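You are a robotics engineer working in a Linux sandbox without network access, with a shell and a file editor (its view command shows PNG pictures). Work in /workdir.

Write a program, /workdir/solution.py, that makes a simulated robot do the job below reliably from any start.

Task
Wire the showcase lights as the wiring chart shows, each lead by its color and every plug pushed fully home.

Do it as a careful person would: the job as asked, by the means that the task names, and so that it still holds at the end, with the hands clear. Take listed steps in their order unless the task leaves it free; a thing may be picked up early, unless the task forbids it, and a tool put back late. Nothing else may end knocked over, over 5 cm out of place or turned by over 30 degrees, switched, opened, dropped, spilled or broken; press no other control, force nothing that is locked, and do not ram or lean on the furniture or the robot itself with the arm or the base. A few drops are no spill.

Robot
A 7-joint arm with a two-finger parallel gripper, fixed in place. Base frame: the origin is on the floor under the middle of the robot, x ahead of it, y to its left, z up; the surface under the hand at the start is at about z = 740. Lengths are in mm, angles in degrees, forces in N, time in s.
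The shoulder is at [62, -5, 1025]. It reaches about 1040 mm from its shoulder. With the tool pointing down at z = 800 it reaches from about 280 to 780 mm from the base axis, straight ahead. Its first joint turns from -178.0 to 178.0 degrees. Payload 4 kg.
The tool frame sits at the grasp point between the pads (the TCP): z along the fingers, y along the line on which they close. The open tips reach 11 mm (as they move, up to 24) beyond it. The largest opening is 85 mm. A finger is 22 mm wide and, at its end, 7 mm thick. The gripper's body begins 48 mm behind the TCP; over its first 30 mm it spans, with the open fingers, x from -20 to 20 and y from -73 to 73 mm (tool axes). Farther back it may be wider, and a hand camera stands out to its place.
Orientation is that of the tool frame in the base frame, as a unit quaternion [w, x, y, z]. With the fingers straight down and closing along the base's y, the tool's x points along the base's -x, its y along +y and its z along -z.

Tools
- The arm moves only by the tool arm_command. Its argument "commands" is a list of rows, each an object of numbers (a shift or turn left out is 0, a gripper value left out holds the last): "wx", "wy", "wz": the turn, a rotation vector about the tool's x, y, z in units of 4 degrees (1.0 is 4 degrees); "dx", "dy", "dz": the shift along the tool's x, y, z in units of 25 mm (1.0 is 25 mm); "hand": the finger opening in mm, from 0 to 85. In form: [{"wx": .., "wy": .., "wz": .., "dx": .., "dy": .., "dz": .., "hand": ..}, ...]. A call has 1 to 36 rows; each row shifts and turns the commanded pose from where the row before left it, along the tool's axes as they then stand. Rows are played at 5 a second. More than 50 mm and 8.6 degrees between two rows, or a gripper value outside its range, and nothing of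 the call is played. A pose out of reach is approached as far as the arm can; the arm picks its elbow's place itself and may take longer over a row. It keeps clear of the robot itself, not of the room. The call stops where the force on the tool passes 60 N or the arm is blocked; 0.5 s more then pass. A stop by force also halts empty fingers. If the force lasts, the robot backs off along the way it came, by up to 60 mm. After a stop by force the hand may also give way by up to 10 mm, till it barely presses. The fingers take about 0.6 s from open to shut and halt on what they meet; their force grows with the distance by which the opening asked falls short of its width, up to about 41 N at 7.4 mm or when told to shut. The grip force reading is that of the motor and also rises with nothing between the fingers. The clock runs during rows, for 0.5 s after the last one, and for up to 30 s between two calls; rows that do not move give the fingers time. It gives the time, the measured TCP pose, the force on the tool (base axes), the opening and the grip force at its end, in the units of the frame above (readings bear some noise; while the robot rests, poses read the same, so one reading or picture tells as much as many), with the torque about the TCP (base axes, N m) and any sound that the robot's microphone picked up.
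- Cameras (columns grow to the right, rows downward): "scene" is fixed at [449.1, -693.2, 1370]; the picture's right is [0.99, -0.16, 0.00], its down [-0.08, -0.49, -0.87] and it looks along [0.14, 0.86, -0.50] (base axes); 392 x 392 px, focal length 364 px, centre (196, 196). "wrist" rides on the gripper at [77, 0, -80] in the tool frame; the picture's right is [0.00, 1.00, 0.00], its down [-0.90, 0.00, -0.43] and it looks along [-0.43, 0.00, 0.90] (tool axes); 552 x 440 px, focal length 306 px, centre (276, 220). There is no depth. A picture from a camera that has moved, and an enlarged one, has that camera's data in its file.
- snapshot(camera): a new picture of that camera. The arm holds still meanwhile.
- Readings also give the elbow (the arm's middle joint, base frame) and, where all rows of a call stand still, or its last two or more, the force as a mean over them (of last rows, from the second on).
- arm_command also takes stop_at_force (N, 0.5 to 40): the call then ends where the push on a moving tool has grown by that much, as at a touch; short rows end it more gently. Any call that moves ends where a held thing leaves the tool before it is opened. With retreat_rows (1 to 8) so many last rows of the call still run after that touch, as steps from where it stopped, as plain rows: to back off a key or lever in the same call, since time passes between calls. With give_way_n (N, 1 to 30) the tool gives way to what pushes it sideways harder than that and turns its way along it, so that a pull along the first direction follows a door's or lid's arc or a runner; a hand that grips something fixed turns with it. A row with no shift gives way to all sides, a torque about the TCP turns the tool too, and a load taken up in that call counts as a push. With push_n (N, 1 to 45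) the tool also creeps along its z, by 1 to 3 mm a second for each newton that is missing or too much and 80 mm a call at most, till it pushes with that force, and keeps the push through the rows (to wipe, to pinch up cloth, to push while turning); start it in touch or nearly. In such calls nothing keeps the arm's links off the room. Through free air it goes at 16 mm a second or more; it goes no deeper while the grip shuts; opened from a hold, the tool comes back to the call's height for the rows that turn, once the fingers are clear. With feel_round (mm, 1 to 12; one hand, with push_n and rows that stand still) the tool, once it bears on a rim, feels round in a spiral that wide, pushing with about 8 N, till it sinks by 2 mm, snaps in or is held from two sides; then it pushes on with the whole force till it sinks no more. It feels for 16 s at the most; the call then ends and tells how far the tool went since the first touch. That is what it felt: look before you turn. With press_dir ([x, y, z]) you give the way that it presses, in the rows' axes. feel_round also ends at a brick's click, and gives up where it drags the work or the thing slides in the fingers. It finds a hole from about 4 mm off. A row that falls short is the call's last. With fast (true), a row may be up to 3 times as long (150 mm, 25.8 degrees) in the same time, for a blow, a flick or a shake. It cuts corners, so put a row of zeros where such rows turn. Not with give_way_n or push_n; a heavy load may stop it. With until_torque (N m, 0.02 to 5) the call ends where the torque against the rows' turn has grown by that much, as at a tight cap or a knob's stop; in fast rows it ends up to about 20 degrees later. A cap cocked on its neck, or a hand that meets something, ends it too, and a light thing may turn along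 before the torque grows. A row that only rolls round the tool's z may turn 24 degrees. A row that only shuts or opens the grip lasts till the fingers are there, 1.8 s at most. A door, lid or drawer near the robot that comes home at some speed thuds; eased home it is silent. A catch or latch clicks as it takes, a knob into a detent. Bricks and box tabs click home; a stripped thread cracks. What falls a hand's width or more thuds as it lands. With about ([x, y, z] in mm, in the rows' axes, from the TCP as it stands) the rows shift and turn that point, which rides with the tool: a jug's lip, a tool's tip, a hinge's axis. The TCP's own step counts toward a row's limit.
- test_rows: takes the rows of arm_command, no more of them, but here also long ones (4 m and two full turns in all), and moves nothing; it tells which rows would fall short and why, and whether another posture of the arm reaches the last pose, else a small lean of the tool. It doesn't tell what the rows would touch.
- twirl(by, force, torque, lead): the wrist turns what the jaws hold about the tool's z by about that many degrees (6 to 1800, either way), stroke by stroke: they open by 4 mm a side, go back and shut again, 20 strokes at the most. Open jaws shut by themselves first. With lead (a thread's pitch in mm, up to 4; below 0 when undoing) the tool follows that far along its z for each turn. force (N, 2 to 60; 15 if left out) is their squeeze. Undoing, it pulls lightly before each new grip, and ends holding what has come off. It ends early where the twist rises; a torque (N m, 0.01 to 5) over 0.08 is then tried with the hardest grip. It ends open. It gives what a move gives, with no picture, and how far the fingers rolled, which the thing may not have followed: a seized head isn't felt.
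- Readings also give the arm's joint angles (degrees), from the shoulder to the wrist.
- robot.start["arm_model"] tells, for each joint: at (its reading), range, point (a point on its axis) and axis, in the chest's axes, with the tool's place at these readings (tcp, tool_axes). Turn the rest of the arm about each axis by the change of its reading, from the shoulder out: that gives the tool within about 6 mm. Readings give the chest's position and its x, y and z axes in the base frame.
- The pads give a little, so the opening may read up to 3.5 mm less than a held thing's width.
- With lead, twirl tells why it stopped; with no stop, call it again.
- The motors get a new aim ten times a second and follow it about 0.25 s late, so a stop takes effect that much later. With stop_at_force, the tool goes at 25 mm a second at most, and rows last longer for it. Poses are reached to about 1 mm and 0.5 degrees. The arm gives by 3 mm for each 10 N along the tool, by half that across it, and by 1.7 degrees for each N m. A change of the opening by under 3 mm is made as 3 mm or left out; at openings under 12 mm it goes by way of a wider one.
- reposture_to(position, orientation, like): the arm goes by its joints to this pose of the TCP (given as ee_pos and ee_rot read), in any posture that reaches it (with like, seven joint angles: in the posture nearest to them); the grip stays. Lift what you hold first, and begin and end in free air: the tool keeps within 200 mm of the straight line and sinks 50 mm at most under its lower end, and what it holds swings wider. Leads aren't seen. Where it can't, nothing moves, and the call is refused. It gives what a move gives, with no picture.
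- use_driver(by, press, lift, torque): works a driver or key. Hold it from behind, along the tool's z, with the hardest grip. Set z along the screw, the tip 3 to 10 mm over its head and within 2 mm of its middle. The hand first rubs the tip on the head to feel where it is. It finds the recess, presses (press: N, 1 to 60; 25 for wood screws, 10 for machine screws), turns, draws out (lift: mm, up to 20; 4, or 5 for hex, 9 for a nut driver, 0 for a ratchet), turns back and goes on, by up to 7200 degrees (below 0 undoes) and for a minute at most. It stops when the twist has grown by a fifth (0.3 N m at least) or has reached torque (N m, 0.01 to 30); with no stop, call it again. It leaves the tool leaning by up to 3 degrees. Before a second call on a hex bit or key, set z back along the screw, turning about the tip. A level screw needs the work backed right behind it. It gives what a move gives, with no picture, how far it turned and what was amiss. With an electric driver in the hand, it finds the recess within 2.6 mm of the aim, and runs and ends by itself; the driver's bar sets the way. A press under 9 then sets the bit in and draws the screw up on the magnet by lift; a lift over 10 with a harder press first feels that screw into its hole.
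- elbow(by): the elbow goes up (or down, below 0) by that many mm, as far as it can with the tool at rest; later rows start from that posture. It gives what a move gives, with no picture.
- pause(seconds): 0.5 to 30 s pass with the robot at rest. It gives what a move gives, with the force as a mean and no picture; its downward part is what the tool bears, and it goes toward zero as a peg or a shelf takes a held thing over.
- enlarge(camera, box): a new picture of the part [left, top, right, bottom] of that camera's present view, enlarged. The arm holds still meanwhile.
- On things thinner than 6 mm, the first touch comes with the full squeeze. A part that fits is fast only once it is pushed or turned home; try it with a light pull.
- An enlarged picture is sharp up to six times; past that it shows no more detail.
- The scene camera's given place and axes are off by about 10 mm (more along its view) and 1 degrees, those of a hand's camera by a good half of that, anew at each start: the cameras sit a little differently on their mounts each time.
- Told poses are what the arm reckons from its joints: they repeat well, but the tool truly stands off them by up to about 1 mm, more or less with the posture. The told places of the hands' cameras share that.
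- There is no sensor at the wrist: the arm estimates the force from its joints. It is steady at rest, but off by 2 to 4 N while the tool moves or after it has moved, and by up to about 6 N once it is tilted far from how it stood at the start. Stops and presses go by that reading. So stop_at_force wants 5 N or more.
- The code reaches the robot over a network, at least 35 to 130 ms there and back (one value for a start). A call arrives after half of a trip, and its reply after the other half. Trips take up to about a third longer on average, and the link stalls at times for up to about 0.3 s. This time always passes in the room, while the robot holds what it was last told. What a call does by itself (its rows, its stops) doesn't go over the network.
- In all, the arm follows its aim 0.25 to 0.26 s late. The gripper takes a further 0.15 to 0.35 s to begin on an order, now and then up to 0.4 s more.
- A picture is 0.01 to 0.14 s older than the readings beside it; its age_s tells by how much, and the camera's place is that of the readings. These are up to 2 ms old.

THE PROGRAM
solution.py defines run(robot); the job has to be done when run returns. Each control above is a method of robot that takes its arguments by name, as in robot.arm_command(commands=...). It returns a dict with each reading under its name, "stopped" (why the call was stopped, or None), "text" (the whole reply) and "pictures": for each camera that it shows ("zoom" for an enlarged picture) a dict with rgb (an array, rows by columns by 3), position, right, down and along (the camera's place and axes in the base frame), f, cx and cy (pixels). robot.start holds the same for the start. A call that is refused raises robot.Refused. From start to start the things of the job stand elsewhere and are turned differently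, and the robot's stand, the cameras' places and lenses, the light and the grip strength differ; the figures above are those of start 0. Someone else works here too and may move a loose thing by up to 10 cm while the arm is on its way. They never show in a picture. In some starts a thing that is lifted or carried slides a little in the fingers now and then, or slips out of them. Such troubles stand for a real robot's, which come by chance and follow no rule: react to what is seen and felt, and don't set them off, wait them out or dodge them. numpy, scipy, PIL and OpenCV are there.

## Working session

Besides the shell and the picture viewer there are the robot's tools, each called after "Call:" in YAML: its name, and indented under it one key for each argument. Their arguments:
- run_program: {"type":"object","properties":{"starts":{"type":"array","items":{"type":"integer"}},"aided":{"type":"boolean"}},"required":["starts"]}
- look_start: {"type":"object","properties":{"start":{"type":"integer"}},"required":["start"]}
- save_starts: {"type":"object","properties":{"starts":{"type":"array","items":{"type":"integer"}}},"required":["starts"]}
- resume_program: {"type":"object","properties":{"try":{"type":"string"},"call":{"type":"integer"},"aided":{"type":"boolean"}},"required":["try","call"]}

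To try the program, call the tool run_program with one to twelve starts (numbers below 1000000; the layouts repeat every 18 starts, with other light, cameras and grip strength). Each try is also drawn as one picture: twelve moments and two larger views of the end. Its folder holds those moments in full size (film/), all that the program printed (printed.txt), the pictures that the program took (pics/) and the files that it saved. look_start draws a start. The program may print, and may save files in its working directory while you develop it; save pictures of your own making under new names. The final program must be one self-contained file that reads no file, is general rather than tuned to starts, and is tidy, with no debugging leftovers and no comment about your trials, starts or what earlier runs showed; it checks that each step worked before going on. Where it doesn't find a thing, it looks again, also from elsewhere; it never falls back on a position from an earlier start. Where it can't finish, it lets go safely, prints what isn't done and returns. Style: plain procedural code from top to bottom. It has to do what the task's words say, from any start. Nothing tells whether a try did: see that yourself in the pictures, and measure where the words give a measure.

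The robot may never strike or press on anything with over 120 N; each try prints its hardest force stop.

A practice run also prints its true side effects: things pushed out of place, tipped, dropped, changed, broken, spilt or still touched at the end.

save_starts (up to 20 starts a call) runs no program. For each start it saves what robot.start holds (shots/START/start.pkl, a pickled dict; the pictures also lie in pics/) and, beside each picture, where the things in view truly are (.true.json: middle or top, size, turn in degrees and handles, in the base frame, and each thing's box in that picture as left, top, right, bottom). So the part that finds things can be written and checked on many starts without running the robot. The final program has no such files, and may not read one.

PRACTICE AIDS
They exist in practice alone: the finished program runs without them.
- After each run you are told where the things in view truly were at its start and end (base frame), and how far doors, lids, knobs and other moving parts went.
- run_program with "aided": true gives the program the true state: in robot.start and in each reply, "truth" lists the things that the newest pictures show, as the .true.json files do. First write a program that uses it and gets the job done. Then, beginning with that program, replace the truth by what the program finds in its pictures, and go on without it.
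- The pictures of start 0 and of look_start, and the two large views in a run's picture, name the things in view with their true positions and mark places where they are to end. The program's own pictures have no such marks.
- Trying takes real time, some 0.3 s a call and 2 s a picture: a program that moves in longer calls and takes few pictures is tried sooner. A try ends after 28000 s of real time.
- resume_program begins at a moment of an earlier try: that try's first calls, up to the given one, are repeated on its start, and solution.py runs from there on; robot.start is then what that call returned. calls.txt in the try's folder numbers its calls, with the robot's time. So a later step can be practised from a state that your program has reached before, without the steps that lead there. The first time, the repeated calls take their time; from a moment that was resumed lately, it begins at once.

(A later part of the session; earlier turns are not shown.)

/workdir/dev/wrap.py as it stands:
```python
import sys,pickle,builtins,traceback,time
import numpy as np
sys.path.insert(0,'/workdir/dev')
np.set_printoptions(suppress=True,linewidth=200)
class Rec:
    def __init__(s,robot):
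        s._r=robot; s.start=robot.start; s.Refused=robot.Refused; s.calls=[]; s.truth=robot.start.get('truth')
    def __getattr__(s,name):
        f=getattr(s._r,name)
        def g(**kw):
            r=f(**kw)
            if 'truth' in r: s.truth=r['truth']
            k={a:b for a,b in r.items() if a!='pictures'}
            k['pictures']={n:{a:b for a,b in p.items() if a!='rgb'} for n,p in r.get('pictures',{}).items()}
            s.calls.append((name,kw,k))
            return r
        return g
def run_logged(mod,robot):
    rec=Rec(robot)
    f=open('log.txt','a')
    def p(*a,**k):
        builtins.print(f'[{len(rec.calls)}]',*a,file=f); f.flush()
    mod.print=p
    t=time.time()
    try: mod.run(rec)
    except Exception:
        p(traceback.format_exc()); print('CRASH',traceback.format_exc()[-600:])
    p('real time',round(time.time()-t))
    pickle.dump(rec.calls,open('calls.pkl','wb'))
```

```bash
cd /workdir && cat dev/p2.py
```

```text
# ---------------------------------------------------------------- plugs in pictures

def ramp(values, zero, one):
    return np.clip((values - zero) / (one - zero), 0, 1)


def color_maps(rgb, bench):
    """For each lead color, how strongly each pixel shows it (1 on the lead, 0 on the bench)."""
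    level = cv2.GaussianBlur(rgb.astype(np.float32), (0, 0), 0.6) / bench.astype(np.float32)
    r, g, b = np.moveaxis(level, 2, 0)
    top = level.max(axis=2)
    scale = np.maximum(top, 0.3)
    maps = {"red": ramp((r - g - np.maximum(g - b, 0)) / scale, 0.1, 0.45),
            "blue": ramp((b - np.maximum(r, g)) / scale, 0.18, 0.45),
            "yellow": ramp((np.minimum(r, g) - b) / scale, 0.28, 0.52),
            "green": ramp(np.minimum(g - r, 2.2 * (g - b)) / scale, 0.1, 0.4)}
    colored = cv2.dilate(np.max(list(maps.values()), axis=0), np.ones((3, 3)))
    # Shadows keep the bench's warm hue; black plastic is cooler.
    cool = cv2.GaussianBlur((b - r) / (top + 0.05), (0, 0), 0.7) + 0.5 * np.maximum(0.55 - top, 0)
    maps["black"] = ramp(top, 0.85, 0.62) * ramp(cool, 0.05, 0.15) * ramp(colored, 0.6, 0)
    return maps


def look(job, box=None):
    """A wrist view, whole or enlarged, with its color maps; what the gripper hides is NaN."""
    picture = photo(job) if box is None else job.robot.enlarge(camera="wrist", box=box)["pictures"]["zoom"]
    return with_maps(job, picture, job.reading["width"])


def with_maps(job, picture, width):
    view = view_of(picture, job.mount)
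    view.picture = picture
    hidden = behind_fingers(picture, job.mount, width)
    if picture["f"] < 400:
        spots = to_base(job.row, lattice(np.arange(-150, 800, 8), np.arange(-280, -30, 8), [BENCH_W]))
        shown = sample(np.where(hidden[..., None], np.nan, view.rgb).astype(np.float32), project(view, spots)[None])[0]
        shown = shown[np.isfinite(shown[:, 0])]
        if len(shown) > 150:
            job.bench_rgb = np.median(shown, axis=0)
    view.maps = {color: np.where(hidden, np.nan, m).astype(np.float32)
                 for color, m in color_maps(view.rgb, job.bench_rgb).items()}
    return view


def plug_stencil(heading):
    """Weights on a 1 mm grid that answer to a plug's body and strain relief at this heading."""
    u, v = np.meshgrid(around(30, 1), around(30, 1))
    ahead = v * np.cos(np.radians(heading)) - u * np.sin(np.radians(heading))
    aside = abs(u * np.cos(np.radians(heading)) + v * np.sin(np.radians(heading)))
    parts = [(1.0, (abs(ahead) < 12.5) & (aside < 6) & (aside > 2.5)),
             (0.3, (abs(ahead + 20) < 4.5) & (aside < 2.8)),
             (-0.8, (abs(ahead) < 14) & (abs(aside - 11.5) < 2)),
             (-0.3, (abs(ahead + 22) < 3.5) & (abs(aside - 8) < 2)),
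             (-0.4, (abs(ahead - 21.5) < 3) & (aside < 7))]
    return sum(weight * part / part.sum() for weight, part in parts).astype(np.float32) / 1.3


def loose_plugs(job, view, color):
    """Plugs of this color that lie on the bench in the view, best first."""
    us, vs = np.arange(-260.0, 900), np.arange(-335.0, 20)
    spots = to_base(job.row, np.dstack([*np.meshgrid(us, vs), np.full((len(vs), len(us)), LYING_W)]))
    shown = sample(view.maps[color], project(view, spots))
    whole = cv2.erode(np.isfinite(shown).astype(np.uint8), np.ones((25, 25))) > 0
    shown = np.nan_to_num(shown)
    headings = np.arange(-180, 180, 10)
    scores = np.array([cv2.filter2D(shown, -1, plug_stencil(h)) for h in headings])
    at_sensor = np.outer(abs(vs - np.clip(vs, *DOOR_SENSOR_VS)) < 12, abs(us - np.clip(us, *DOOR_SENSOR_US)) < 6)
    best = scores.max(axis=0) * whole * (vs < -6)[:, None] * ~at_sensor
    seated = project(view, to_base(job.row, [job.sockets[name] - [0, BODY_HALF, 0] for name in job.plugged]).reshape(-1, 3))
    plugs = []
    while best.max() > 0.55 and len(plugs) < 3:
        i, j = np.unravel_index(best.argmax(), best.shape)
        score, at = best[i, j], spots[i, j]
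        best[max(i - 24, 0):i + 25, max(j - 24, 0):j + 25] = 0
        mm_per_pixel = np.linalg.norm(at - view.at) / view.f
        if not (np.linalg.norm(seated - project(view, at), axis=1) * mm_per_pixel < 12).any():
            axes = turn("z", job.row[3] + headings[scores[:, i, j].argmax()])
            plugs.append(SimpleNamespace(at=at, axes=axes, score=score))
    return plugs


def body_outline(view, at, axes):
    """Points on the plug's body (its own frame) that form its outline, and their normals in the view."""
    ball = lattice(*[around(1, 0.5)] * 3)
    ball = ball[abs(ball).max(axis=1) == 1]
    corners = lattice([-12, 12], [-4.5, 4.5], [-4.5, 4.5])
    points = (corners[:, None] + 2 * ball / np.linalg.norm(ball, axis=1, keepdims=True)).reshape(-1, 3)
    pixels = project(view, at + points @ axes.T)
    hull = cv2.convexHull(pixels.astype(np.float32), returnPoints=False)[:, 0]
    hull = np.r_[hull, hull[0]]
    steps = np.diff(pixels[hull], axis=0)
    run_length = np.r_[0, np.cumsum(np.linalg.norm(steps, axis=1))]
    marks = np.linspace(0, run_length[-1], 120, endpoint=False) + 1e-6
    outline = np.column_stack([np.interp(marks, run_length, points[hull, k]) for k in range(3)])
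    normals = steps[np.searchsorted(run_length, marks) - 1, ::-1] * [1, -1]
    return outline, normals / np.linalg.norm(normals, axis=1, keepdims=True)


def fit_plug(views, color, plug, leeway, reach=(4.0, 2.0, 1.0), front=BODY_HALF + 1):
    """Move a plug (by about `leeway`: mm, then degrees, in its own axes) onto its outline in the views."""
    def moved(x):
        return plug.at + plug.axes @ x[:3], plug.axes @ Rotation.from_rotvec(x[3:], degrees=True).as_matrix()

    def misfit(x):
        at, axes = moved(x)
        gaps = [((project(view, at + points @ axes.T) - edges) * normals).sum(axis=1) / scale / 0.5
                for view, points, normals, edges, scale in matches]
        return np.concatenate(gaps + [x / leeway])

    x = np.zeros(6)
    for span in reach:
        matches, shown = [], 0
        for view in views:
            at, axes = moved(x)
            points, normals = body_outline(view, at, axes)
            points, normals = points[points[:, 0] < front], normals[points[:, 0] < front]
            scale = view.f / np.linalg.norm(at - view.at)
            offsets = around(span + 0.8, 0.1)
            lines = project(view, at + points @ axes.T)[:, None] + normals[:, None] * offsets[:, None] * scale
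            profile = sample(view.maps[color], lines)
            drop = np.nan_to_num(profile[:, :-16] - profile[:, 16:], nan=-1)
            peak = drop.argmax(axis=1)
            near = (abs(np.arange(drop.shape[1]) - peak[:, None]) <= 10) * np.maximum(drop - 0.6 * drop.max(axis=1)[:, None], 0)
            place = (near * offsets[8:-8]).sum(axis=1) / (near.sum(axis=1) + 1e-9)
            clear = np.isfinite(profile[np.arange(len(peak))[:, None], np.clip(peak[:, None] + [-2, 18], 0, len(offsets) - 1)]).all(axis=1)
            good = (drop.max(axis=1) > 0.35) & clear
            edges = lines[:, len(offsets) // 2] + normals * place[:, None] * scale
            matches.append((view, points[good], normals[good], edges[good], scale))
            shown += np.isfinite(profile[:, len(offsets) // 2]).sum()
        x = least_squares(misfit, x, loss="soft_l1", f_scale=0.7).x
    at, axes = moved(x)
    fitting = int((abs(misfit(x)[:-6]) < 1.2).sum())
    return SimpleNamespace(at=at, axes=axes, shift=x, fitting=fitting, share=fitting / max(shown, 1))


def heading_of(job, axes):
    return (np.degrees(np.arctan2(axes[1, 0], axes[0, 0])) - job.row[3] + 180) % 360 - 180


# ---------------------------------------------------------------- getting ready

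def wrist_distance(job, position, axes):
    return np.linalg.norm(position - WRIST_LENGTH * axes[:, 2] - job.shoulder)


def in_reach(job, position, axes):
    return wrist_distance(job, position, axes) <= ARM_REACH


def over_row(job, point, heading=0.0, pitch=0.0):
    """Tool pose at a point of the row frame, leaned no more than the arm's reach demands."""
    position = to_base(job.row, point)
    leans = sorted(lattice(np.arange(0, 31, 5), around(35, 5)), key=np.linalg.norm)
    choices = [tool_axes(job.row[3] + heading, pitch + more, roll) for more, roll in leans]
    return position, next((axes for axes in choices if in_reach(job, position, axes)), choices[0])


def reposture(job, position, axes, like):
    x, y, z, w = map(float, Rotation.from_matrix(axes).as_quat())
    try:
        job.reading = job.robot.reposture_to(position=position.tolist(), orientation=[w, x, y, z],
                                             like=[float(angle) for angle in like])
    except job.robot.Refused as e:
        print('refused', e)
        return False
    print('posture', job.reading['joint angles'], job.reading['clock'])
    return True


def take_posture(job):
    """Bring the arm before the row with its wrist flipped: only so can the hand turn far both ways."""
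    if job.reading["joint angles"][5] < 0:
        return
    position, axes = over_row(job, [230, -170, 270])
    move(job, (position, pose(job)[1]), hand=85)
    offset = position - job.shoulder
    azimuth = np.degrees(np.arctan2(offset[1], offset[0]))
    hand_turn = (job.row[3] - azimuth + 180) % 360 - 180
    reposture(job, position, axes, [azimuth, 20, 0, 90, 0, 75, hand_turn - 180])
    straight_wrist = job.shoulder + turn("z", azimuth) @ [490, 0, -75], tool_axes(azimuth, 35)
    for lean in (35, 40):
        move(job, (straight_wrist[0], tool_axes(azimuth, lean)))
        joints = job.reading["joint angles"]
        print('straight', joints)
        if reposture(job, straight_wrist[0], tool_axes(azimuth, lean), [azimuth + 10, joints[1], 10, joints[3], 130, -5, 50]):
            break
    move(job, (position, axes))
    print('home', job.reading['joint angles'], job.reading['clock'])


def survey(job):
    """Measure the camera's mount and the sockets from pictures along the row; True if they were seen."""
    pictures = []
    for point, heading, pitch in (([330, -190, 200], 0, 15), ([560, -130, 130], 0, 20), ([600, -95, 90], -15, 25),
                                  ([400, -95, 90], 12, 25), ([300, -95, 90], -15, 20), ([150, -95, 90], 12, 20),
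                                  ([30, -85, 90], 0, 15), ([90, -150, 160], 0, 10)):
        move(job, over_row(job, point, heading, pitch), hand=85)
        pictures.append(photo(job))
    width = job.reading["width"]
    job.mount[:3], q = fit_mount_shift(pictures, width, job.mount)
    hidden = behind_fingers(pictures[0], job.mount, width, margin=3)
    views = [add_row_features(view_of(picture, job.mount), hidden) for picture in pictures]
    row0 = job.row
    s, job.row = polish_row(views, job.row, 66, 6, 4, 1)
    s, job.row = polish_row(views, job.row, 6, 2, 1, 0.33)
    print('coarse', row0.round(1), job.row.round(1), round(s, 2), job.mount.round(2), round(q, 2))
    for window in (9, 4, 3):
        counts = fit_sockets(job, pictures, window)
        job.mount[:3], _ = fit_mount_shift(pictures, width, job.mount)
    with_maps(job, pictures[0], width)
    print('fit', job.row.round(2), job.mount.round(2), list(counts.values()), np.round(job.dbg, 2), job.reading['joint angles'])
    print('dev', abs(np.array(list(job.sockets.values())) - [[s[0], 0, 0] for s in SOCKETS.values()]).max(0).round(1), 'dist', np.linalg.norm((to_base(job.row, list(job.sockets.values())) - job.shoulder)[:, :2], axis=1).round()[-1])
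    job.wrist_view = view_of(in_tool(pictures[0]), job.mount)
    dump(job)
    return sum(counts.values()) >= 15 and sum(count > 0 for count in counts.values()) >= 8


def find_sockets(job):
    """Find the row in the scene picture, else by looking round with the hand, and survey it."""
    view = add_row_features(view_of(job.robot.start["pictures"]["scene"]))
    for azimuth in (0, -35, 0, 35, 70, 35, 0):
        job.mount = np.zeros(6)
        job.sockets = {name: np.array([socket[0], 0.0, 0.0]) for name, socket in SOCKETS.items()}
        score, job.row = search_row(view)
        print('row', round(score, 2), job.row)
        if score > 0.5:
            take_posture(job)
            if survey(job):
                return True
        move(job, (job.shoulder + turn("z", azimuth) @ [450, 0, 60], tool_axes(azimuth, 35)), hand=85)
        picture = photo(job)
        view = add_row_features(view_of(picture), behind_fingers(picture, np.zeros(6), 85, margin=12))
    return False


def dump(job):
    import pickle
    pickle.dump({k: v for k, v in vars(job).items() if k not in ('robot', 'reading')}, open('job.pkl', 'wb'))


def truth_near(job, color, at):
    ts = [t for t in (job.robot.truth or []) if t['name'] == color + ' plug']
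    if not ts:
        return None
    t = min(ts, key=lambda t: np.linalg.norm(np.array(t['centre']) - at))
    return t


def vs_truth(job, color, at, axes):
    t = truth_near(job, color, at)
    if t is None:
        return 'no truth'
    mid = at + axes[:, 0] * (PIN[color] - 10) / 2
    return 'err', ((mid - t['centre']) @ axes).round(1).tolist(), round((np.degrees(np.arctan2(axes[1, 0], axes[0, 0])) - t['yaw'] - 90 + 180) % 360 - 180), 'tilt', t['tilt'], 'z', t['centre'][2]
```

```bash
cd /workdir && head -c 29000 dev/p3.py
```

```text
# ---------------------------------------------------------------- room round a plug

def level_axes(job, heading):
    return turn("z", job.row[3] + heading)


def clutter(view, colors, at, axes, xs, ys, z=0.0):
    """Area (mm2) that these colors cover of a patch given in 1 mm steps along the axes."""
    pixels = project(view, at + lattice(xs, ys, [z]) @ axes.T)[None]
    return int(np.any([sample(view.maps[color], pixels) > 0.5 for color in colors], axis=0).sum())


def others(color):
    return [other for other in WIRING if other != color]


def covered(view, color, plug):
    return clutter(view, others(color), plug.at, plug.axes, around(12, 1), around(6, 1), 7.5) > 12


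def crowded(view, color, plug):
    """Whether a cord lies where the finger tips would come down."""
    beside = np.r_[-21:-7, 8:22]
    return clutter(view, others(color), plug.at, plug.axes, around(15, 1), beside, -4.5) \
        + clutter(view, [color], plug.at, plug.axes, around(13, 1), beside[abs(beside) > 11], -4.5) > 20


def hand_fits(job, at, axes):
    """Whether the fingers can come down here clear of the boards, the door sensor and the seated plugs."""
    fixed = [lattice(np.arange(left - 18, right + 22, 4), np.arange(-2, 60, 4), [0]) for left, right, *_ in DEVICES]
    fixed += [lattice(np.arange(*DOOR_SENSOR_US, 4), np.arange(*DOOR_SENSOR_VS, 4), [0])]
    fixed += [lattice(SOCKETS[name][0] + around(6, 6), np.arange(-46, 0, 4), [0]) for name in job.plugged]
    offsets = (to_base(job.row, np.concatenate(fixed)) - at) @ axes
    return not (abs(offsets[:, :2]) < [14.5, 27]).all(axis=1).any()


def seated_course(job, color):
    """Points on the curve that the lead takes on once it is plugged in."""
    us = [SOCKETS[name][0] for name in WIRING[color]]
    if len(us) == 1:
        knots = np.array([[us[0], -38], [us[0], -125], [60, -185], [-20, -185]])
    else:
        bend = 0.0011 * (us[1] - us[0]) ** 2 - 232
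        knots = np.array([[us[0], -38], [us[0], bend], [us[1], bend], [us[1], -38]])
    t = np.linspace(0, 1, 60)[:, None]
    curve = np.hstack([(1 - t) ** 3, 3 * t * (1 - t) ** 2, 3 * t ** 2 * (1 - t), t ** 3]) @ knots
    curve = np.r_[curve, lattice(us, np.arange(-36, 0, 6))]
    return to_base(job.row, np.c_[curve, np.full(len(curve), LYING_W)])


def gap_to(course, at, axes):
    return np.linalg.norm(course - (at + np.outer([-12, 0, 12], axes[:, 0]))[:, None], axis=2).min()


def resting_cost(job, view, color, at, axes):
    """How ill a place suits a loose plug: clutter, the next lead's course, the reach and the bench's edge."""
    u, v, _ = to_row(job.row, at)
    distance = np.linalg.norm((at - job.shoulder)[:2])
    askew = abs(heading_of(job, axes))
    cost = clutter(view, others(color), at, axes, around(30, 1), around(27, 1)) + 0.3 * askew + 3 * max(askew - 80, 0) \
        + 2 * max(distance - 720, 0) + 5 * max(350 - distance, 0) + 3 * max(-210 - v, 0)
    if color != job.next_lead:
        cost += 25 * max(36 - gap_to(job.course, at, axes), 0) + sum(70 for left, right in job.swept if left < u < right) \
            + 2 * clutter(view, [job.next_lead], at, axes, np.arange(-60, 25), around(12, 1))
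    return cost if v > -255 and hand_fits(job, at, axes) else np.inf


# ---------------------------------------------------------------- taking a plug

def overview(job, u, v=-150, w=230):
    move(job, over_row(job, [u, v, w]), hand=85)
    return look(job)


def search(job, color, count):
    """Look for the lead's loose plugs, from further places until all of them are seen."""
    usual = job.last_seen.get(color, np.mean([SOCKETS[name][0] for name in WIRING[color]]))
    best = []
    for u, v, w in ((np.clip(usual, 80, 540), -120, 210), (150, -150, 230), (350, -150, 230), (550, -150, 230),
                    (620, -90, 150), (400, -80, 150), (200, -80, 150), (0, -90, 150)):
        plugs = loose_plugs(job, overview(job, u, v, w), color)[:count]
        best = max(best, plugs, key=lambda found: sum(plug.score for plug in found))
        if sum(plug.score > 0.7 for plug in best) == count:
            break
    return best


def grip_pose(job, aim, heading, pitch, roll, clearance):
    """Tool pose that sets the pads on both sides of a point, with their tips just above the bench."""
    axes = tool_axes(job.row[3] + heading, pitch, roll)
    corners = lattice([-11, 11], [-PICK_OPENING / 2 - 7, PICK_OPENING / 2 + 7], [finger_reach(13)])
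    height = job.row[2] + BENCH_W + clearance - (corners @ axes.T)[:, 2].min()
    return aim - axes[:, 2] * (height - aim[2]) / -axes[2, 2], axes


def usual_hold(pitch):
    """A plug's pose in the tool frame when it is gripped at this pitch."""
    return SimpleNamespace(at=np.array([-1.5, 0.0, 20.0 + pitch / 5]), axes=tool_axes(0, pitch).T)


def seat_axes(job, name, held):
    """Tool axes that point the held plug into the socket, rolled as the arm's reach demands."""
    home = to_base(job.row, job.sockets[name] - [0, BODY_HALF, 0])
    choices = [level_axes(job, 0) @ turn("x", roll) @ held.axes.T for roll in sorted(around(36, 3), key=abs)]
    return min(choices, key=lambda axes: max(wrist_distance(job, home - axes @ held.at, axes), ARM_REACH))


def hand_turns_to(job, at, heading):
    """Whether the wrist's range lets the hand take this heading there."""
    x, y, _ = (at - job.shoulder) @ level_axes(job, 0)
    return abs(heading) < 135 and -150 < heading - np.degrees(np.arctan2(y, x)) < 120


def seat_in_reach(job, name, pitch, most_roll):
    held = usual_hold(pitch)
    axes = seat_axes(job, name, held)
    position = to_base(job.row, job.sockets[name] - [0, BODY_HALF, 0]) - axes @ held.at
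    return in_reach(job, position, axes) and abs(axes[2, 1]) < np.sin(np.radians(most_roll))


def choose_lean(job, at, heading, name):
    """The least pitch and roll of the hand with which it reaches a plug and, if named, its socket."""
    leans = sorted(lattice(np.arange(0, 25, 4), around(12, 3)), key=lambda lean: np.hypot(lean[0], 2.5 * lean[1]))
    for most_roll in (22, 37):
        for pitch, roll in leans:
            if in_reach(job, *grip_pose(job, at, heading, pitch, roll, 2)) \
                    and (name is None or seat_in_reach(job, name, pitch, most_roll)):
                return pitch, roll
    return None


def find_again(job, view, color, plug):
    """The plug as this view shows it; None if it is no longer there."""
    near = [seen for seen in loose_plugs(job, view, color) if np.linalg.norm(seen.at - plug.at) < 20]
    return fit_plug([view], color, near[0], [5, 5, 0.01, 0.01, 0.01, 10]) if near else None


def hand_view(job, held):
    """An enlarged view of the plug between the fingers, in the tool frame."""
    x, y = project(job.wrist_view, held.at - [8, 0, 0])
    view = look(job, [int(x) - 75, int(y) - 60, int(x) + 75, int(y) + 60])
    return SimpleNamespace(**vars(view_of(in_tool(view.picture), job.mount)), maps=view.maps)


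def holding(job):
    return 11.5 < job.reading["width"] < 14.6


def let_go(job, opening=PICK_OPENING, back=0):
    """Open the fingers and draw the hand off along them, `back` mm away from the row."""
    play(job, [{"hand": float(opening)}, {}, {}])
    position, axes = pose(job)
    clear = position - 25 * axes[:, 2] - back * level_axes(job, 0)[:, 0]
    move(job, (clear, axes), (clear + 35 * UP, axes), step=15)


def true_hold(job, color):
    p, R = pose(job)
    t = truth_near(job, color, p)
    if t is None: return 'no truth'
    c = (np.array(t['centre']) - p) @ R
    return 'true centre', c.round(1).tolist(), 'tilt', t['tilt'], 'dyaw', round((t['yaw'] + 90 - np.degrees(np.arctan2(-R[1, 0], -R[0, 0])) + 180) % 360 - 180)


def take(job, color, plug, flip, lean, clearance):
    """Grip the plug's body; its pose in the tool frame, or None if the grip is no good."""
    heading = heading_of(job, plug.axes @ flip)
    position, axes = grip_pose(job, plug.at - 1.5 * plug.axes[:, 0], heading, *lean, clearance)
    if not move(job, (position + 55 * UP, axes), (position + 22 * UP, axes), hand=PICK_OPENING):
        print('not reached', extra(job.reading))
        return None
    if move(job, (position, axes), step=8, stop_at_force=8):
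        position, axes = pose(job)
        play(job, [{"hand": 0.0}, {}, {}])
    print('grip', job.reading['ft_force'], job.reading['width'], job.reading['finger_force'], job.reading['joint angles'], job.reading['stopped'])
    if holding(job):
        held = SimpleNamespace(at=(plug.at - position) @ axes * [1, 0, 1], axes=tool_axes(0, lean[0]).T @ flip)
        view = hand_view(job, held)
        held = fit_plug([view], color, held, [4, 0.01, 0.01, 0.01, 0.01, 0.01])
        held.view = view
        print('held', held.at.round(1), held.shift.round(2)[0], held.fitting, round(held.share, 2), covered(view, color, held), true_hold(job, color))
        if held.fitting >= 8 and abs(held.shift[0]) < 5 and not covered(view, color, held):
            held.taken_at = position, axes
            return held
    let_go(job)
    return None


def lay_down(job, position, axes):
    """Carry the held plug to this tool pose on the bench and let it go."""
    here, here_axes = pose(job)
    before_row = to_row(job.row, here)[1] > -55 and here[2] > position[2] + 12
    lifted = here - 25 * level_axes(job, 0)[:, 0] * before_row
    lifted[2] = max(here[2], position[2] + 45)
    for waypoint in ((lifted, here_axes), (position + 45 * UP, axes), (position + 2 * UP, axes)):
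        if holding(job):
            move(job, waypoint, step=15, stop_at_force=10)
    let_go(job)


def pick_up(job, color, plug, name=None):
    """Take the plug, fit for the named socket. If it lies badly for that, lay it better and return None."""
    backwards = not hand_turns_to(job, plug.at, heading_of(job, plug.axes))
    flip = turn("z", 180 * backwards)
    heading = heading_of(job, plug.axes @ flip)
    lean = choose_lean(job, plug.at, heading, None if backwards else name)
    held = None
    if lean is not None:
        move(job, grip_pose(job, plug.at, heading, *lean, 62), hand=PICK_OPENING)
        view = look(job)
        plug = find_again(job, view, color, plug)
        if plug is None:
            print('not seen at hover')
            return None
        print('hover', color, to_row(job.row, plug.at).round(1), round(heading_of(job, plug.axes)), 'lean', int(lean[0]), int(lean[1]), 'share', round(plug.share, 2), 'covered', covered(view, color, plug), 'crowded', crowded(view, color, plug), 'fits', hand_fits(job, plug.at, plug.axes), vs_truth(job, color, plug.at, plug.axes))
        if not covered(view, color, plug) and hand_fits(job, plug.at, plug.axes):
            held = take(job, color, plug, flip, lean, 5.0 if crowded(view, color, plug) else 2.2)
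    if held is None:
        drag(job, color, plug)
    elif backwards:
        position, axes = held.taken_at
        position = position - level_axes(job, 0)[:, 0] * max(to_row(job.row, position)[1] + 60, 0)
        print('turning', round(heading_of(job, plug.axes)))
        lay_down(job, position, turn("z", -80 * np.sign(heading_of(job, plug.axes))) @ axes)
        return None
    return held


# ---------------------------------------------------------------- freeing a plug

def cord_behind(job, view, color, plug):
    """Points on the plug's cord, 8 mm apart, each with the heading that leads along it to the plug."""
    at, heading = plug.at - 24 * plug.axes[:, 0], heading_of(job, plug.axes)
    at[2] = job.row[2] + BENCH_W + 3
    # Where another cord hides this one, the trail follows that.
    cords = np.max([view.maps[color]] + [0.4 * view.maps[other] for other in others(color)], axis=0)
    steps = lattice(around(33, 3), around(5, 1))
    trail = []
    for _ in range(18):
        lines = np.array([at + lattice(-np.arange(2, 25, 2), [aside], [0]) @ level_axes(job, heading + bend).T
                          for bend, aside in steps])
        shown = np.nan_to_num(sample(cords, project(view, lines))).mean(axis=1) * (1 - abs(steps) @ [0.004, 0.02])
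        if shown.max() < 0.2:
            break
        bend, aside = np.average(steps, axis=0, weights=np.maximum(shown - 0.85 * shown.max(), 0))
        heading += bend
        at = at + level_axes(job, heading) @ [-8, aside, 0]
        trail.append((at, heading))
    return trail


def plan_drag(job, view, color, plug):
    """Where to take the plug's cord and where to pull it, so that the plug ends up lying free."""
    grips, plans = [], []
    for at, heading in cord_behind(job, view, color, plug):
        axes = level_axes(job, heading)
        if hand_fits(job, at, axes) and clutter(view, [color], at, axes, around(10, 1), around(4, 1)) > 30:
            beside = clutter(view, others(color), at, axes, around(14, 1), around(17, 1)) \
                + clutter(view, [color], at, axes, around(12, 1), np.r_[-16:-6, 7:17])
            tried = sum(np.linalg.norm(earlier - at) < 12 for earlier in job.dragged)
            grips.append((3 * beside + 100 * tried + 0.4 * np.linalg.norm(plug.at - at), at, heading))
    for grip_cost, at, heading in sorted(grips, key=lambda grip: grip[0])[:4]:
        x, y, _ = (plug.at - at) @ level_axes(job, heading)
        length, lag = np.hypot(x, y), np.arctan2(y, x)
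        for swing, pull in lattice(around(90, 15), [35, 55, 75, 95, 115]):
            goal = at - pull * level_axes(job, heading + swing)[:, 0]
            # The plug trails after the gripped point like a cart.
            left_over = 2 * np.arctan(np.tan((lag - np.radians(swing)) / 2) * np.exp(-pull / length))
            axes = level_axes(job, heading + swing + np.degrees(left_over))
            landing = goal + length * axes[:, 0] + (plug.at - at) * UP
            pulls_plug = abs(np.degrees(lag) - swing) < 85 and np.linalg.norm(landing - plug.at) > 28
            on_bench = to_row(job.row, goal)[1] > -295 and np.linalg.norm((goal - job.shoulder)[:2]) > 300
            if pulls_plug and on_bench and hand_fits(job, goal, axes):
                across = clutter(view, others(color), goal, level_axes(job, heading + swing), np.arange(-15, pull), around(8, 1))
                cost = grip_cost + resting_cost(job, view, color, landing, axes) + 2 * across + 0.3 * pull + 0.4 * abs(swing)
                plans.append((cost, at, heading, goal, swing + np.degrees(left_over - lag)))
    return min((plan for plan in plans if np.isfinite(plan[0])), key=lambda plan: plan[0], default=None)


def drag(job, color, plug):
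    """Pull a plug that cannot be gripped where it lies to a free spot by its cord."""
    u, v, _ = to_row(job.row, plug.at - 50 * plug.axes[:, 0])
    view = overview(job, u, min(v - 15, -60), 160)
    plug = find_again(job, view, color, plug)
    plan = plug and plan_drag(job, view, color, plug)
    if not plan:
        print('no drag plan', plug is not None)
        return
    cost, at, heading, goal, swing = plan
    print('drag', color, round(cost), to_row(job.row, at).round(), round(heading), to_row(job.row, goal).round(), round(swing))
    job.dragged.append(at)
    heading = (heading + swing / 2 + 100) % 180 - 100 - swing / 2
    leans = sorted(lattice(around(20, 5), around(10, 5)), key=lambda lean: np.hypot(lean[0], 2.5 * lean[1]))
    lean = next((lean for lean in leans if in_reach(job, *grip_pose(job, at, heading, *lean, 0))), leans[0])
    position, axes = grip_pose(job, at, heading, *lean, 0.5)
    if move(job, (position + 60 * UP, axes), (position + 25 * UP, axes), hand=18):
        move(job, (position, axes), step=8, stop_at_force=8)
        print('at cord', (pose(job)[0] - position).round(1), job.reading['ft_force'], job.reading['stopped'])
        if abs(pose(job)[0][2] - position[2]) < 2:
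            play(job, [{"hand": 0.0}, {}, {}])
            print('cord grip', job.reading['width'], job.reading['finger_force'])
            if 1 < job.reading["width"] < 8:
                move(job, (position + 6 * UP, axes), grip_pose(job, goal, heading + swing, *lean, 6.5), step=12, stop_at_force=10)
                print('dragged', job.reading['width'], job.reading['ft_force'], job.reading['stopped'])
    let_go(job, 18)


def free_spot(job, view, color, plug, fellows):
    """The best place nearby to park a plug: its middle and its axes."""
    spots = []
    for u, v in lattice(around(108, 12), np.arange(-60, 100, 12)):
        at = plug.at + to_base(job.row, [u, v, 0]) - job.row[:3]
        # It turns a little towards the way it goes, as its cord would have it.
        axes = level_axes(job, np.clip(heading_of(job, plug.axes) - 0.25 * u, -45, 45))
        if np.hypot(u, v) > 20 and np.isfinite(sample(view.maps[color], project(view, at)[None, None])).all():
            near = sum(max(48 - np.linalg.norm(fellow.at - at), 0) for fellow in fellows if fellow is not plug)
            spots.append((resting_cost(job, view, color, at, axes) + 15 * near + np.hypot(u, v) + max(-v, 0), at, axes))
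    return min(spots, key=lambda spot: spot[0], default=(np.inf, None, None))


def clear_way(job, tried):
    """Move one loose plug that the next lead would bury or carry along; False if there is none."""
    goals = [SOCKETS[name][0] for name in WIRING[job.next_lead]]
    view = overview(job, np.clip(np.mean(goals), 150, 540))
    places = [to_row(job.row, plug.at)[0] for plug in loose_plugs(job, view, job.next_lead)[:len(goals)]]
    job.swept = [(u - 25, goals[0]) for u in sorted(places)[:1]] + [(goals[-1], u + 25) for u in sorted(places)[-1:]]
    for color in [color for color in others(job.next_lead) if free_sockets(job, color)]:
        plugs = loose_plugs(job, view, color)[:len(free_sockets(job, color))]
        for plug in sorted(plugs, key=lambda plug: -to_row(job.row, plug.at)[0]):
            riding = clutter(view, [job.next_lead], plug.at, plug.axes, np.arange(-48, 0), around(9, 1), -3) > 28
            in_way = riding or gap_to(job.course, plug.at, plug.axes) < 22
            if in_way and not any(np.linalg.norm(plug.at - earlier) < 10 for earlier in tried):
                tried.append(plug.at)
                cost, at, axes = free_spot(job, view, color, plug, plugs)
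                print('park', color, 'for', job.next_lead, to_row(job.row, plug.at)[:2].round(), round(heading_of(job, plug.axes)), 'riding', riding, 'gap', round(gap_to(job.course, plug.at, plug.axes)), 'cost', np.round(cost), at is not None and (to_row(job.row, at)[:2].round(), round(heading_of(job, axes))))
                held = pick_up(job, color, plug) if np.isfinite(cost) else None
                if held is not None:
                    position, tool = held.taken_at
                    swing = turn("z", heading_of(job, axes) - heading_of(job, tool @ held.axes))
                    lay_down(job, at + swing @ (position - plug.at), swing @ tool)
                return True
    return False


# ---------------------------------------------------------------- plugging in

def extra(r):
    K = ('clock','ee_pos','ee_rot','ft_force','moment','width','finger_force','joint angles','elbow','chest position','chest axes',"joints allow a turn about the tool's z of")
    return [l for l in r['text'].split('\n') if l.split(':')[0] not in K]


def push(job, **options):
    """Push the held plug straight into the row; True if it was heard to snap home."""
    inward = level_axes(job, 0)[:, 0] @ pose(job)[1]
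    play(job, [{}] * 12, push_n=24, press_dir=inward.tolist(), **options)
    print('pushed', options, to_row(job.row, pose(job)[0]).round(1), (np.array(job.reading['ft_force']) @ turn('z', job.row[3] - 90)).round(1), job.reading['clock'], extra(job.reading))
    snapped = "snap" in job.reading["text"]
    play(job, [{}] * 6, push_n=1, press_dir=inward.tolist())
    return snapped


def touch_pose(job, held, color, name):
    """Tool pose at which the held plug's tip is at the socket's mouth."""
    axes = seat_axes(job, name, held)
    tip = held.at + held.axes[:, 0] * (BODY_HALF + PIN[color])
    return to_base(job.row, job.sockets[name]) - axes @ tip, axes


def carry(job, held, color, name):
    """Bring the held plug before its socket; False if it slipped out or its cord caught."""
    touch, axes = touch_pose(job, held, color, name)
    inward = level_axes(job, 0)[:, 0]
    position, taken_axes = held.taken_at
    if not move(job, (position + 48 * UP, taken_axes), (touch - 45 * inward + 25 * UP, axes),
                (touch - 12 * inward + 12 * UP, axes), (touch - 10 * inward, axes), step=20, stop_at_force=10):
        print('carry stopped', job.reading['width'], job.reading['ft_force'], extra(job.reading))
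        return False
    return True


def plug_in(job, held, color, name):
    """Push the carried plug home, if it still sits right in the fingers; True if it snapped in."""
    touch, axes = touch_pose(job, held, color, name)
    inward = level_axes(job, 0)[:, 0]
    view = hand_view(job, held)
    seen = fit_plug([view], color, held, [4, 0.01, 0.01, 0.01, 0.01, 0.01])
    free = [fit_plug([v], color, held, [3, 0.01, 3, 0.01, 6, 0.01]) for v in (held.view, view)]
    print('carried', seen.shift.round(2)[0], seen.fitting, round(seen.share, 2), 'free', (free[1].shift - free[0].shift).round(1)[[0, 2, 4]], job.reading['width'], true_hold(job, color))
    if not holding(job) or abs(seen.shift[0]) > 2.5 or seen.fitting < 0.4 * held.fitting:
        return False
    for feel in (False, True):
        move(job, (touch - 2 * inward, axes), step=8)
        print('before', ((pose(job)[0] - touch) @ turn('z', job.row[3] - 90)).round(1), 'touch', to_row(job.row, touch).round(1))
        if (feel and push(job, feel_round=4)) or (holding(job) and push(job)):
            return True
        position, tilted_axes = pose(job)
        move(job, (position - inward * ((position - touch) @ inward + 8), tilted_axes), step=5)
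        if not holding(job):
            break
    return False


def free_sockets(job, color):
    return [name for name in WIRING[color] if name not in job.plugged]


def wire_one(job, color, other_end):
    """One try at seating the lead's next plug; True if it was seated."""
    free = free_sockets(job, color)
    plugs = sorted(search(job, color, len(free)), key=lambda plug: to_row(job.row, plug.at)[0])
    print('==', color, [(to_row(job.row, p.at)[:2].round().tolist(), round(heading_of(job, p.axes)), round(float(p.score), 2)) for p in plugs], job.reading['clock'])
    if not plugs:
        return False
    places, goals = [to_row(job.row, plug.at)[0] for plug in plugs], [SOCKETS[name][0] for name in free]
    job.last_seen[color] = np.mean(places)
    # The left plug goes to the left socket. The one that need not pass the other goes first.
    left_first = abs(goals[0] - places[0]) + 500 * (goals[0] > places[-1] - 30) \
        <= abs(goals[-1] - places[-1]) + 500 * (goals[-1] < places[0] + 30)
    plug, name = (plugs[0], free[0]) if left_first != other_end else (plugs[-1], free[-1])
    held = pick_up(job, color, plug, name)
    if held is None:
        return False
    carried = carry(job, held, color, name)
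    if not (carried and plug_in(job, held, color, name)):
        snagged = holding(job) and not carried
        lay_down(job, *held.taken_at)
        if snagged:
            drag(job, color, plug)
        return False
    job.plugged[name] = color
    let_go(job, back=4)
    return True


def wire_lead(job, color):
    job.next_lead, job.course, job.swept = color, seated_course(job, color), []
    tried = []
    while any(free_sockets(job, other) for other in others(color)) and len(tried) < 4:
        if not clear_way(job, tried):
            break
    failures = 0
    while failures < 4 and free_sockets(job, color):
        failures = 0 if wire_one(job, color, other_end=failures == 2) else failures + 1


# ---------------------------------------------------------------- checking

def seated_plug(job, name):
    """The socket's plug as it is seen from above, or None if there is none."""
    color, view = job.plugged[name], overview(job, SOCKETS[name][0], -35, 75)
    home = SimpleNamespace(at=to_base(job.row, job.sockets[name] - [0, BODY_HALF, 0]), axes=level_axes(job, 0))
    plug = fit_plug([view], color, home, [5, 1, 0.01, 8, 0.01, 2], (6.0, 3.0, 1.5, 1.0), front=10)
    top = clutter(view, [color], home.at, home.axes, np.arange(-13, 0), around(4, 1), 6.5)
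    print('seated', name, plug.shift.round(2), plug.fitting, round(plug.share, 2), 'top', top, vs_truth(job, color, home.at, home.axes))
    return plug if top > 50 else None


def push_again(job, name, plug):
    """Grip a plug that stands out of its socket and push it home."""
    held = usual_hold(next((pitch for pitch in range(0, 24, 4) if seat_in_reach(job, name, pitch, 22)), 24))
    axes = seat_axes(job, name, held)
    position = plug.at - axes @ (held.at - [3, 0, 0])
    if move(job, (position - 50 * axes[:, 2], axes), (position - 25 * axes[:, 2], axes), hand=PICK_OPENING) \
            and move(job, (position, axes), step=8, stop_at_force=8):
        play(job, [{"hand": 0.0}, {}, {}])
        if holding(job):
            push(job)
    let_go(job, back=4)


def check_seats(job):
    """Look at each plugged socket; push home what stands out. Returns the sockets that are still amiss."""
    standing_out = []
    for name in sorted(job.plugged, key=lambda name: SOCKETS[name][0]):
        plug = seated_plug(job, name)
        if plug is not None and plug.shift[0] < -STANDS_OUT:
            push_again(job, name, plug)
            plug = seated_plug(job, name)
        if plug is None:
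            del job.plugged[name]
        elif plug.shift[0] < -STANDS_OUT:
            standing_out.append(name)
    return standing_out + [name for color in WIRING for name in free_sockets(job, color)]


def wire_all(job):
    """Wire lead after lead, in further rounds for what is left; returns the sockets that are still amiss."""
    for _ in range(5):
        for color in WIRING:
            if free_sockets(job, color):
                wire_lead(job, color)
        amiss = check_seats(job)
        print('amiss', amiss)
        if not amiss:
            break
    overview(job, 330)
    return amiss


def run(robot):
    start = robot.start
    joints = start["arm_model"]["point"]
    job = SimpleNamespace(robot=robot, reading=start, socket_sd=1.0, plugged={}, last_seen={}, dragged=[],
                          shoulder=np.array(start["chest position"]) + [joints[0][0], joints[0][1], joints[1][2]])
    if not find_sockets(job):
        print("Not done: the sockets were not found, so no lead is plugged in.")
        return
    try:
        amiss = wire_all(job)
    except robot.Refused as refusal:
        let_go(job)
        print("The robot refused a call:", refusal)
        amiss = [name for color in WIRING for name in free_sockets(job, color)]
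    print("Not done: no plug is fully home in " + ", ".join(amiss) if amiss else "All leads are plugged in.", job.reading['clock'])
```

```bash
cd /workdir && tail -c +29001 dev/p3.py; echo ------; cat dev/solution_dev.py; echo ------; cat dev/solution_stress.py
```

```text
------
import sys
sys.path.insert(0,'/workdir/dev')
import wrap, main
def run(robot):
    wrap.run_logged(main,robot)
------
import sys
sys.path.insert(0,'/workdir/dev')
import wrap, main
import numpy as np
def run(robot):
    m=main
    rng=np.random.default_rng(int(abs(robot.start['ee_pos'][0]*10+robot.start['ee_pos'][1]*777)))
    real=m.carry; left=[6]
    def carry(job,held,color,name):
        r=rng.random()
        if left[0]>0 and r<0.3:
            left[0]-=1
            touch,axes=m.touch_pose(job,held,color,name); inward=m.level_axes(job,0)[:,0]; p,a=held.taken_at
            path=[(p+48*m.UP,a),(touch-45*inward+25*m.UP,axes),(touch-12*inward+12*m.UP,axes)]
            k=rng.integers(1,4); m.move(job,*path[:k],step=20,stop_at_force=10)
            m.play(job,[{'hand':22.},{},{},{'hand':0.},{},{}]); m.print('INJECT drop',k,job.reading['width'])
            return False
        if left[0]>0 and r<0.5:
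            left[0]-=1
            dz,dp=rng.choice([-4,-2.5,2.5,4]),rng.choice([-8,0,8]); m.print('INJECT slide',dz,dp)
            held.at=held.at+[0,0,dz]; held.axes=held.axes@m.turn('y',dp)
        return real(job,held,color,name)
    m.carry=carry
    wrap.run_logged(main,robot)
```

```bash
cd /workdir && cat dev/wrap.py dev/t17.py dev/t18.py dev/sm.py dev/calls.py dev/pic.py; ls runs | tail -30; grep -n "INJECT\|==\|drag\|hover" runs/017_start202/printed.txt | head -60
```

```text
import sys,pickle,builtins,traceback,time
import numpy as np
sys.path.insert(0,'/workdir/dev')
np.set_printoptions(suppress=True,linewidth=200)
class Rec:
    def __init__(s,robot):
        s._r=robot; s.start=robot.start; s.Refused=robot.Refused; s.calls=[]; s.truth=robot.start.get('truth')
    def __getattr__(s,name):
        f=getattr(s._r,name)
        def g(**kw):
            r=f(**kw)
            if 'truth' in r: s.truth=r['truth']
            k={a:b for a,b in r.items() if a!='pictures'}
            k['pictures']={n:{a:b for a,b in p.items() if a!='rgb'} for n,p in r.get('pictures',{}).items()}
            s.calls.append((name,kw,k))
            return r
        return g
def run_logged(mod,robot):
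    rec=Rec(robot)
    f=open('log.txt','a')
    def p(*a,**k):
        builtins.print(f'[{len(rec.calls)}]',*a,file=f); f.flush()
    mod.print=p
    t=time.time()
    try: mod.run(rec)
    except Exception:
        p(traceback.format_exc()); print('CRASH',traceback.format_exc()[-600:])
    p('real time',round(time.time()-t))
    pickle.dump(rec.calls,open('calls.pkl','wb'))
import sys,pickle,glob; sys.path.insert(0,'dev')
from main import *
from util import *
from pic import pic_at
def mosaic(d,calls,w=-27.):
    job=SimpleNamespace(**pickle.load(open('runs/'+d+'/job.pkl','rb')))
    U,V=np.meshgrid(np.arange(-130,720),np.arange(20,-300,-1))
    acc=np.zeros(U.shape+(3,)); best=np.full(U.shape,-1.)
    for c in calls:
        p=pic_at(d,c); v=view_of(p,job.mount)
        hid=behind_fingers(p,job.mount,p['w'],3)
        P=to_base(job.row,np.dstack([U,V,np.full(U.shape,w)]))
        im=sample(np.where(hid[...,None],np.nan,v.rgb).astype(np.float32),project(v,P))
        q=np.where(np.isfinite(im[...,0]),(v.at[2]-P[...,2])/np.linalg.norm(P-v.at,axis=-1)**2,-1)
        m=q>best; acc[m]=np.nan_to_num(im[m]); best=np.maximum(best,q)
    im=np.ascontiguousarray(acc.astype(np.uint8)); cv2.putText(im,d,(5,310),0,.5,(255,255,255),1)
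    return im
if __name__=='__main__':
    ims=[]
    for a in sys.argv[1:]:
        d,cs=a.split(':'); ims.append(mosaic(d,[int(c) for c in cs.split(',')]))
    sheet(ims,2,'view/a.png')
import sys,pickle,glob,time; sys.path.insert(0,'dev')
from main import *
from util import *
from pic import pic_at
ims=[]
CASES=(('016_start202',78,'blue',[313,-130],[]),('012_start10',85,'black',[96,-90],['power supply OUT','dimmer IN']),('012_start14',159,'green',[543,-58],['splitter A','shelf light IN','splitter C']),
    ('012_start12',83,'black',[65,-109],['power supply OUT','dimmer IN']),('012_start12',149,'blue',[92,-105],['power supply OUT','dimmer IN']),('012_start9',183,'yellow',[382,-89],[]),
    ('013_start12',88,'blue',[88,-122],[]),('013_start12',113,'blue',[23,-167],[]),('013_start12',289,'green',[541,-90],[]))
for d,c,color,uv,plugged in CASES:
    job=SimpleNamespace(**pickle.load(open('runs/'+d+'/job.pkl','rb'))); job.plugged={n:'x' for n in plugged}; job.next_lead=color; job.course=seated_course(job,color); job.dragged=[]; job.swept=[]
    p=pic_at(d,c); v=with_maps(job,p,p['w']); im=np.ascontiguousarray(p['rgb'])
    pl=find_again(job,v,color,SimpleNamespace(at=to_base(job.row,[*uv,LYING_W]))); t=time.time(); plan=plan_drag(job,v,color,pl)
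    im[v.maps[color]>.5]=(im[v.maps[color]>.5]*.5+100)
    for a,h in cord_behind(job,v,color,pl): cv2.circle(im,tuple(project(v,a).astype(int)),1,(255,255,255),-1)
    print(d,color,to_row(job.row,pl.at).round(),round(heading_of(job,pl.axes)),plan and (round(plan[0]),to_row(job.row,plan[1]).round(),round(plan[2]),to_row(job.row,plan[3]).round(),round(plan[4])),round(time.time()-t,2))
    if plan: cv2.arrowedLine(im,tuple(project(v,plan[1]).astype(int)),tuple(project(v,plan[3]).astype(int)),(255,0,255),1)
    ims.append(cv2.resize(im[:320,100:452],None,fx=1.4,fy=1.4))
sheet(ims,3,'view/a.png')
import sys,glob,re
for d in sorted(glob.glob(f'runs/{sys.argv[1]}*'),key=lambda d:int(d.split('start')[1].split('_')[0])):
    L=open(d+'/log.txt').read().split('\n'); print('#',d)
    for l in L:
        w=l.split()
        if len(w)<2: continue
        k=w[1]; show=True
        if k in('before','posture','straight','coarse','home','fit'): show=False
        elif k=='==': show='-v' in sys.argv
        elif k=='hover': show='covered True' in l or 'fits False' in l or ('-v' in sys.argv)
        elif k=='grip': show=not re.search(r'\] 1[23]\.\d ',l) or not l.endswith('None')
        elif k=='held': show='True' in l or abs(float(re.search(r'\] (-?[\d.]+) \d+ ',l).group(1)))>2.6
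        elif k=='carried': show=abs(float(w[2]))>0.7 or float(w[4])<.35 
        elif k=='pushed': show='snap' not in l or 'feel' in l
        elif k in('row','real','dev','All'): show=False
        elif k=='seated':
            m=re.search(r'\[\s*(-?[\d.]+).*?\] (\d+) ([\d.]+)',l[5:]); show=float(m.group(1))<-.3 or 'top 117' not in l
        elif k in('at','cord','dragged'): show=k=='dragged' and not l.endswith('None') or (k=='at' and not l.endswith('None')) or (k=='cord' and not 1<float(w[3])<8)
        if show: print(l[:int(200)])
import pickle,sys,numpy as np
sys.path.insert(0,'/workdir/dev')
from main import to_row,turn
from scipy.spatial.transform import Rotation
d=sys.argv[1]; a,b=int(sys.argv[2]),int(sys.argv[3])
calls=pickle.load(open(f'runs/{d}/calls.pkl','rb')); job=pickle.load(open(f'runs/{d}/job.pkl','rb'))
K=('clock','ee_pos','ee_rot','ft_force','moment','width','finger_force','joint angles','elbow','chest position','chest axes',"joints allow a turn about the tool's z of")
R=turn('z',job['row'][3]-90)
for i,(n,kw,r) in enumerate(calls,1):
    if a<=i<=b:
        o={k:v for k,v in kw.items() if k!='commands'}
        if 'ee_pos' in r:
            print(i,n,len(kw.get('commands',[])),o,'t',r['clock'],'p',to_row(job['row'],r['ee_pos']).round(1),'F',(np.array(r['ft_force'])@R).round(1),'w',r['width'],r['finger_force'],[l for l in r['text'].split('\n') if l.split(':')[0] not in K])
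        else: print(i,n,o,r['text'][:80].replace('\n',' '))
"""pic.py run:call ...  -> the picture taken at or after my call number"""
import sys,glob,pickle; sys.path.insert(0,'/workdir/dev')
from util import *
def pic_at(d,call):
    calls=pickle.load(open(f'/workdir/runs/{d}/calls.pkl','rb'))
    idx=[i for i,c in enumerate(calls,1) if c[0] in('snapshot','enlarge')]
    fs=[f for f in sorted(glob.glob(f'/workdir/runs/{d}/pics/*.png')) if '/000_' not in f]
    k=next(k for k,i in enumerate(idx) if i>=call)
    w=[c[2]['width'] for c in calls[:idx[k]] if 'width' in c[2]]
    p=load(fs[k]); p['w']=w[-1] if w else 85; p['call']=idx[k]
    return p
if __name__=='__main__':
    ims=[]
    for a in sys.argv[1:]:
        d,cs=a.split(':')
        for c in cs.split(','):
            p=pic_at(d,int(c)); im=np.ascontiguousarray(p['rgb'][:360 if p['f']<400 else 440]); cv2.putText(im,f"{d} {p['call']}",(5,15),0,.5,(255,255,255),1); ims.append(im)
    sheet(ims,3,'/workdir/view/a.png')
012_start8
012_start9
013_start10
013_start12
013_start14
013_start16
013_start17
013_start9
014_start15
014_start3
016_start198
016_start199
016_start200
016_start201
016_start202
016_start203
016_start207
016_start208
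016_start210
016_start212
016_start214
016_start215
017_start202
017_start24
017_start25
017_start26
017_start29
017_start31
017_start33
017_start35
```

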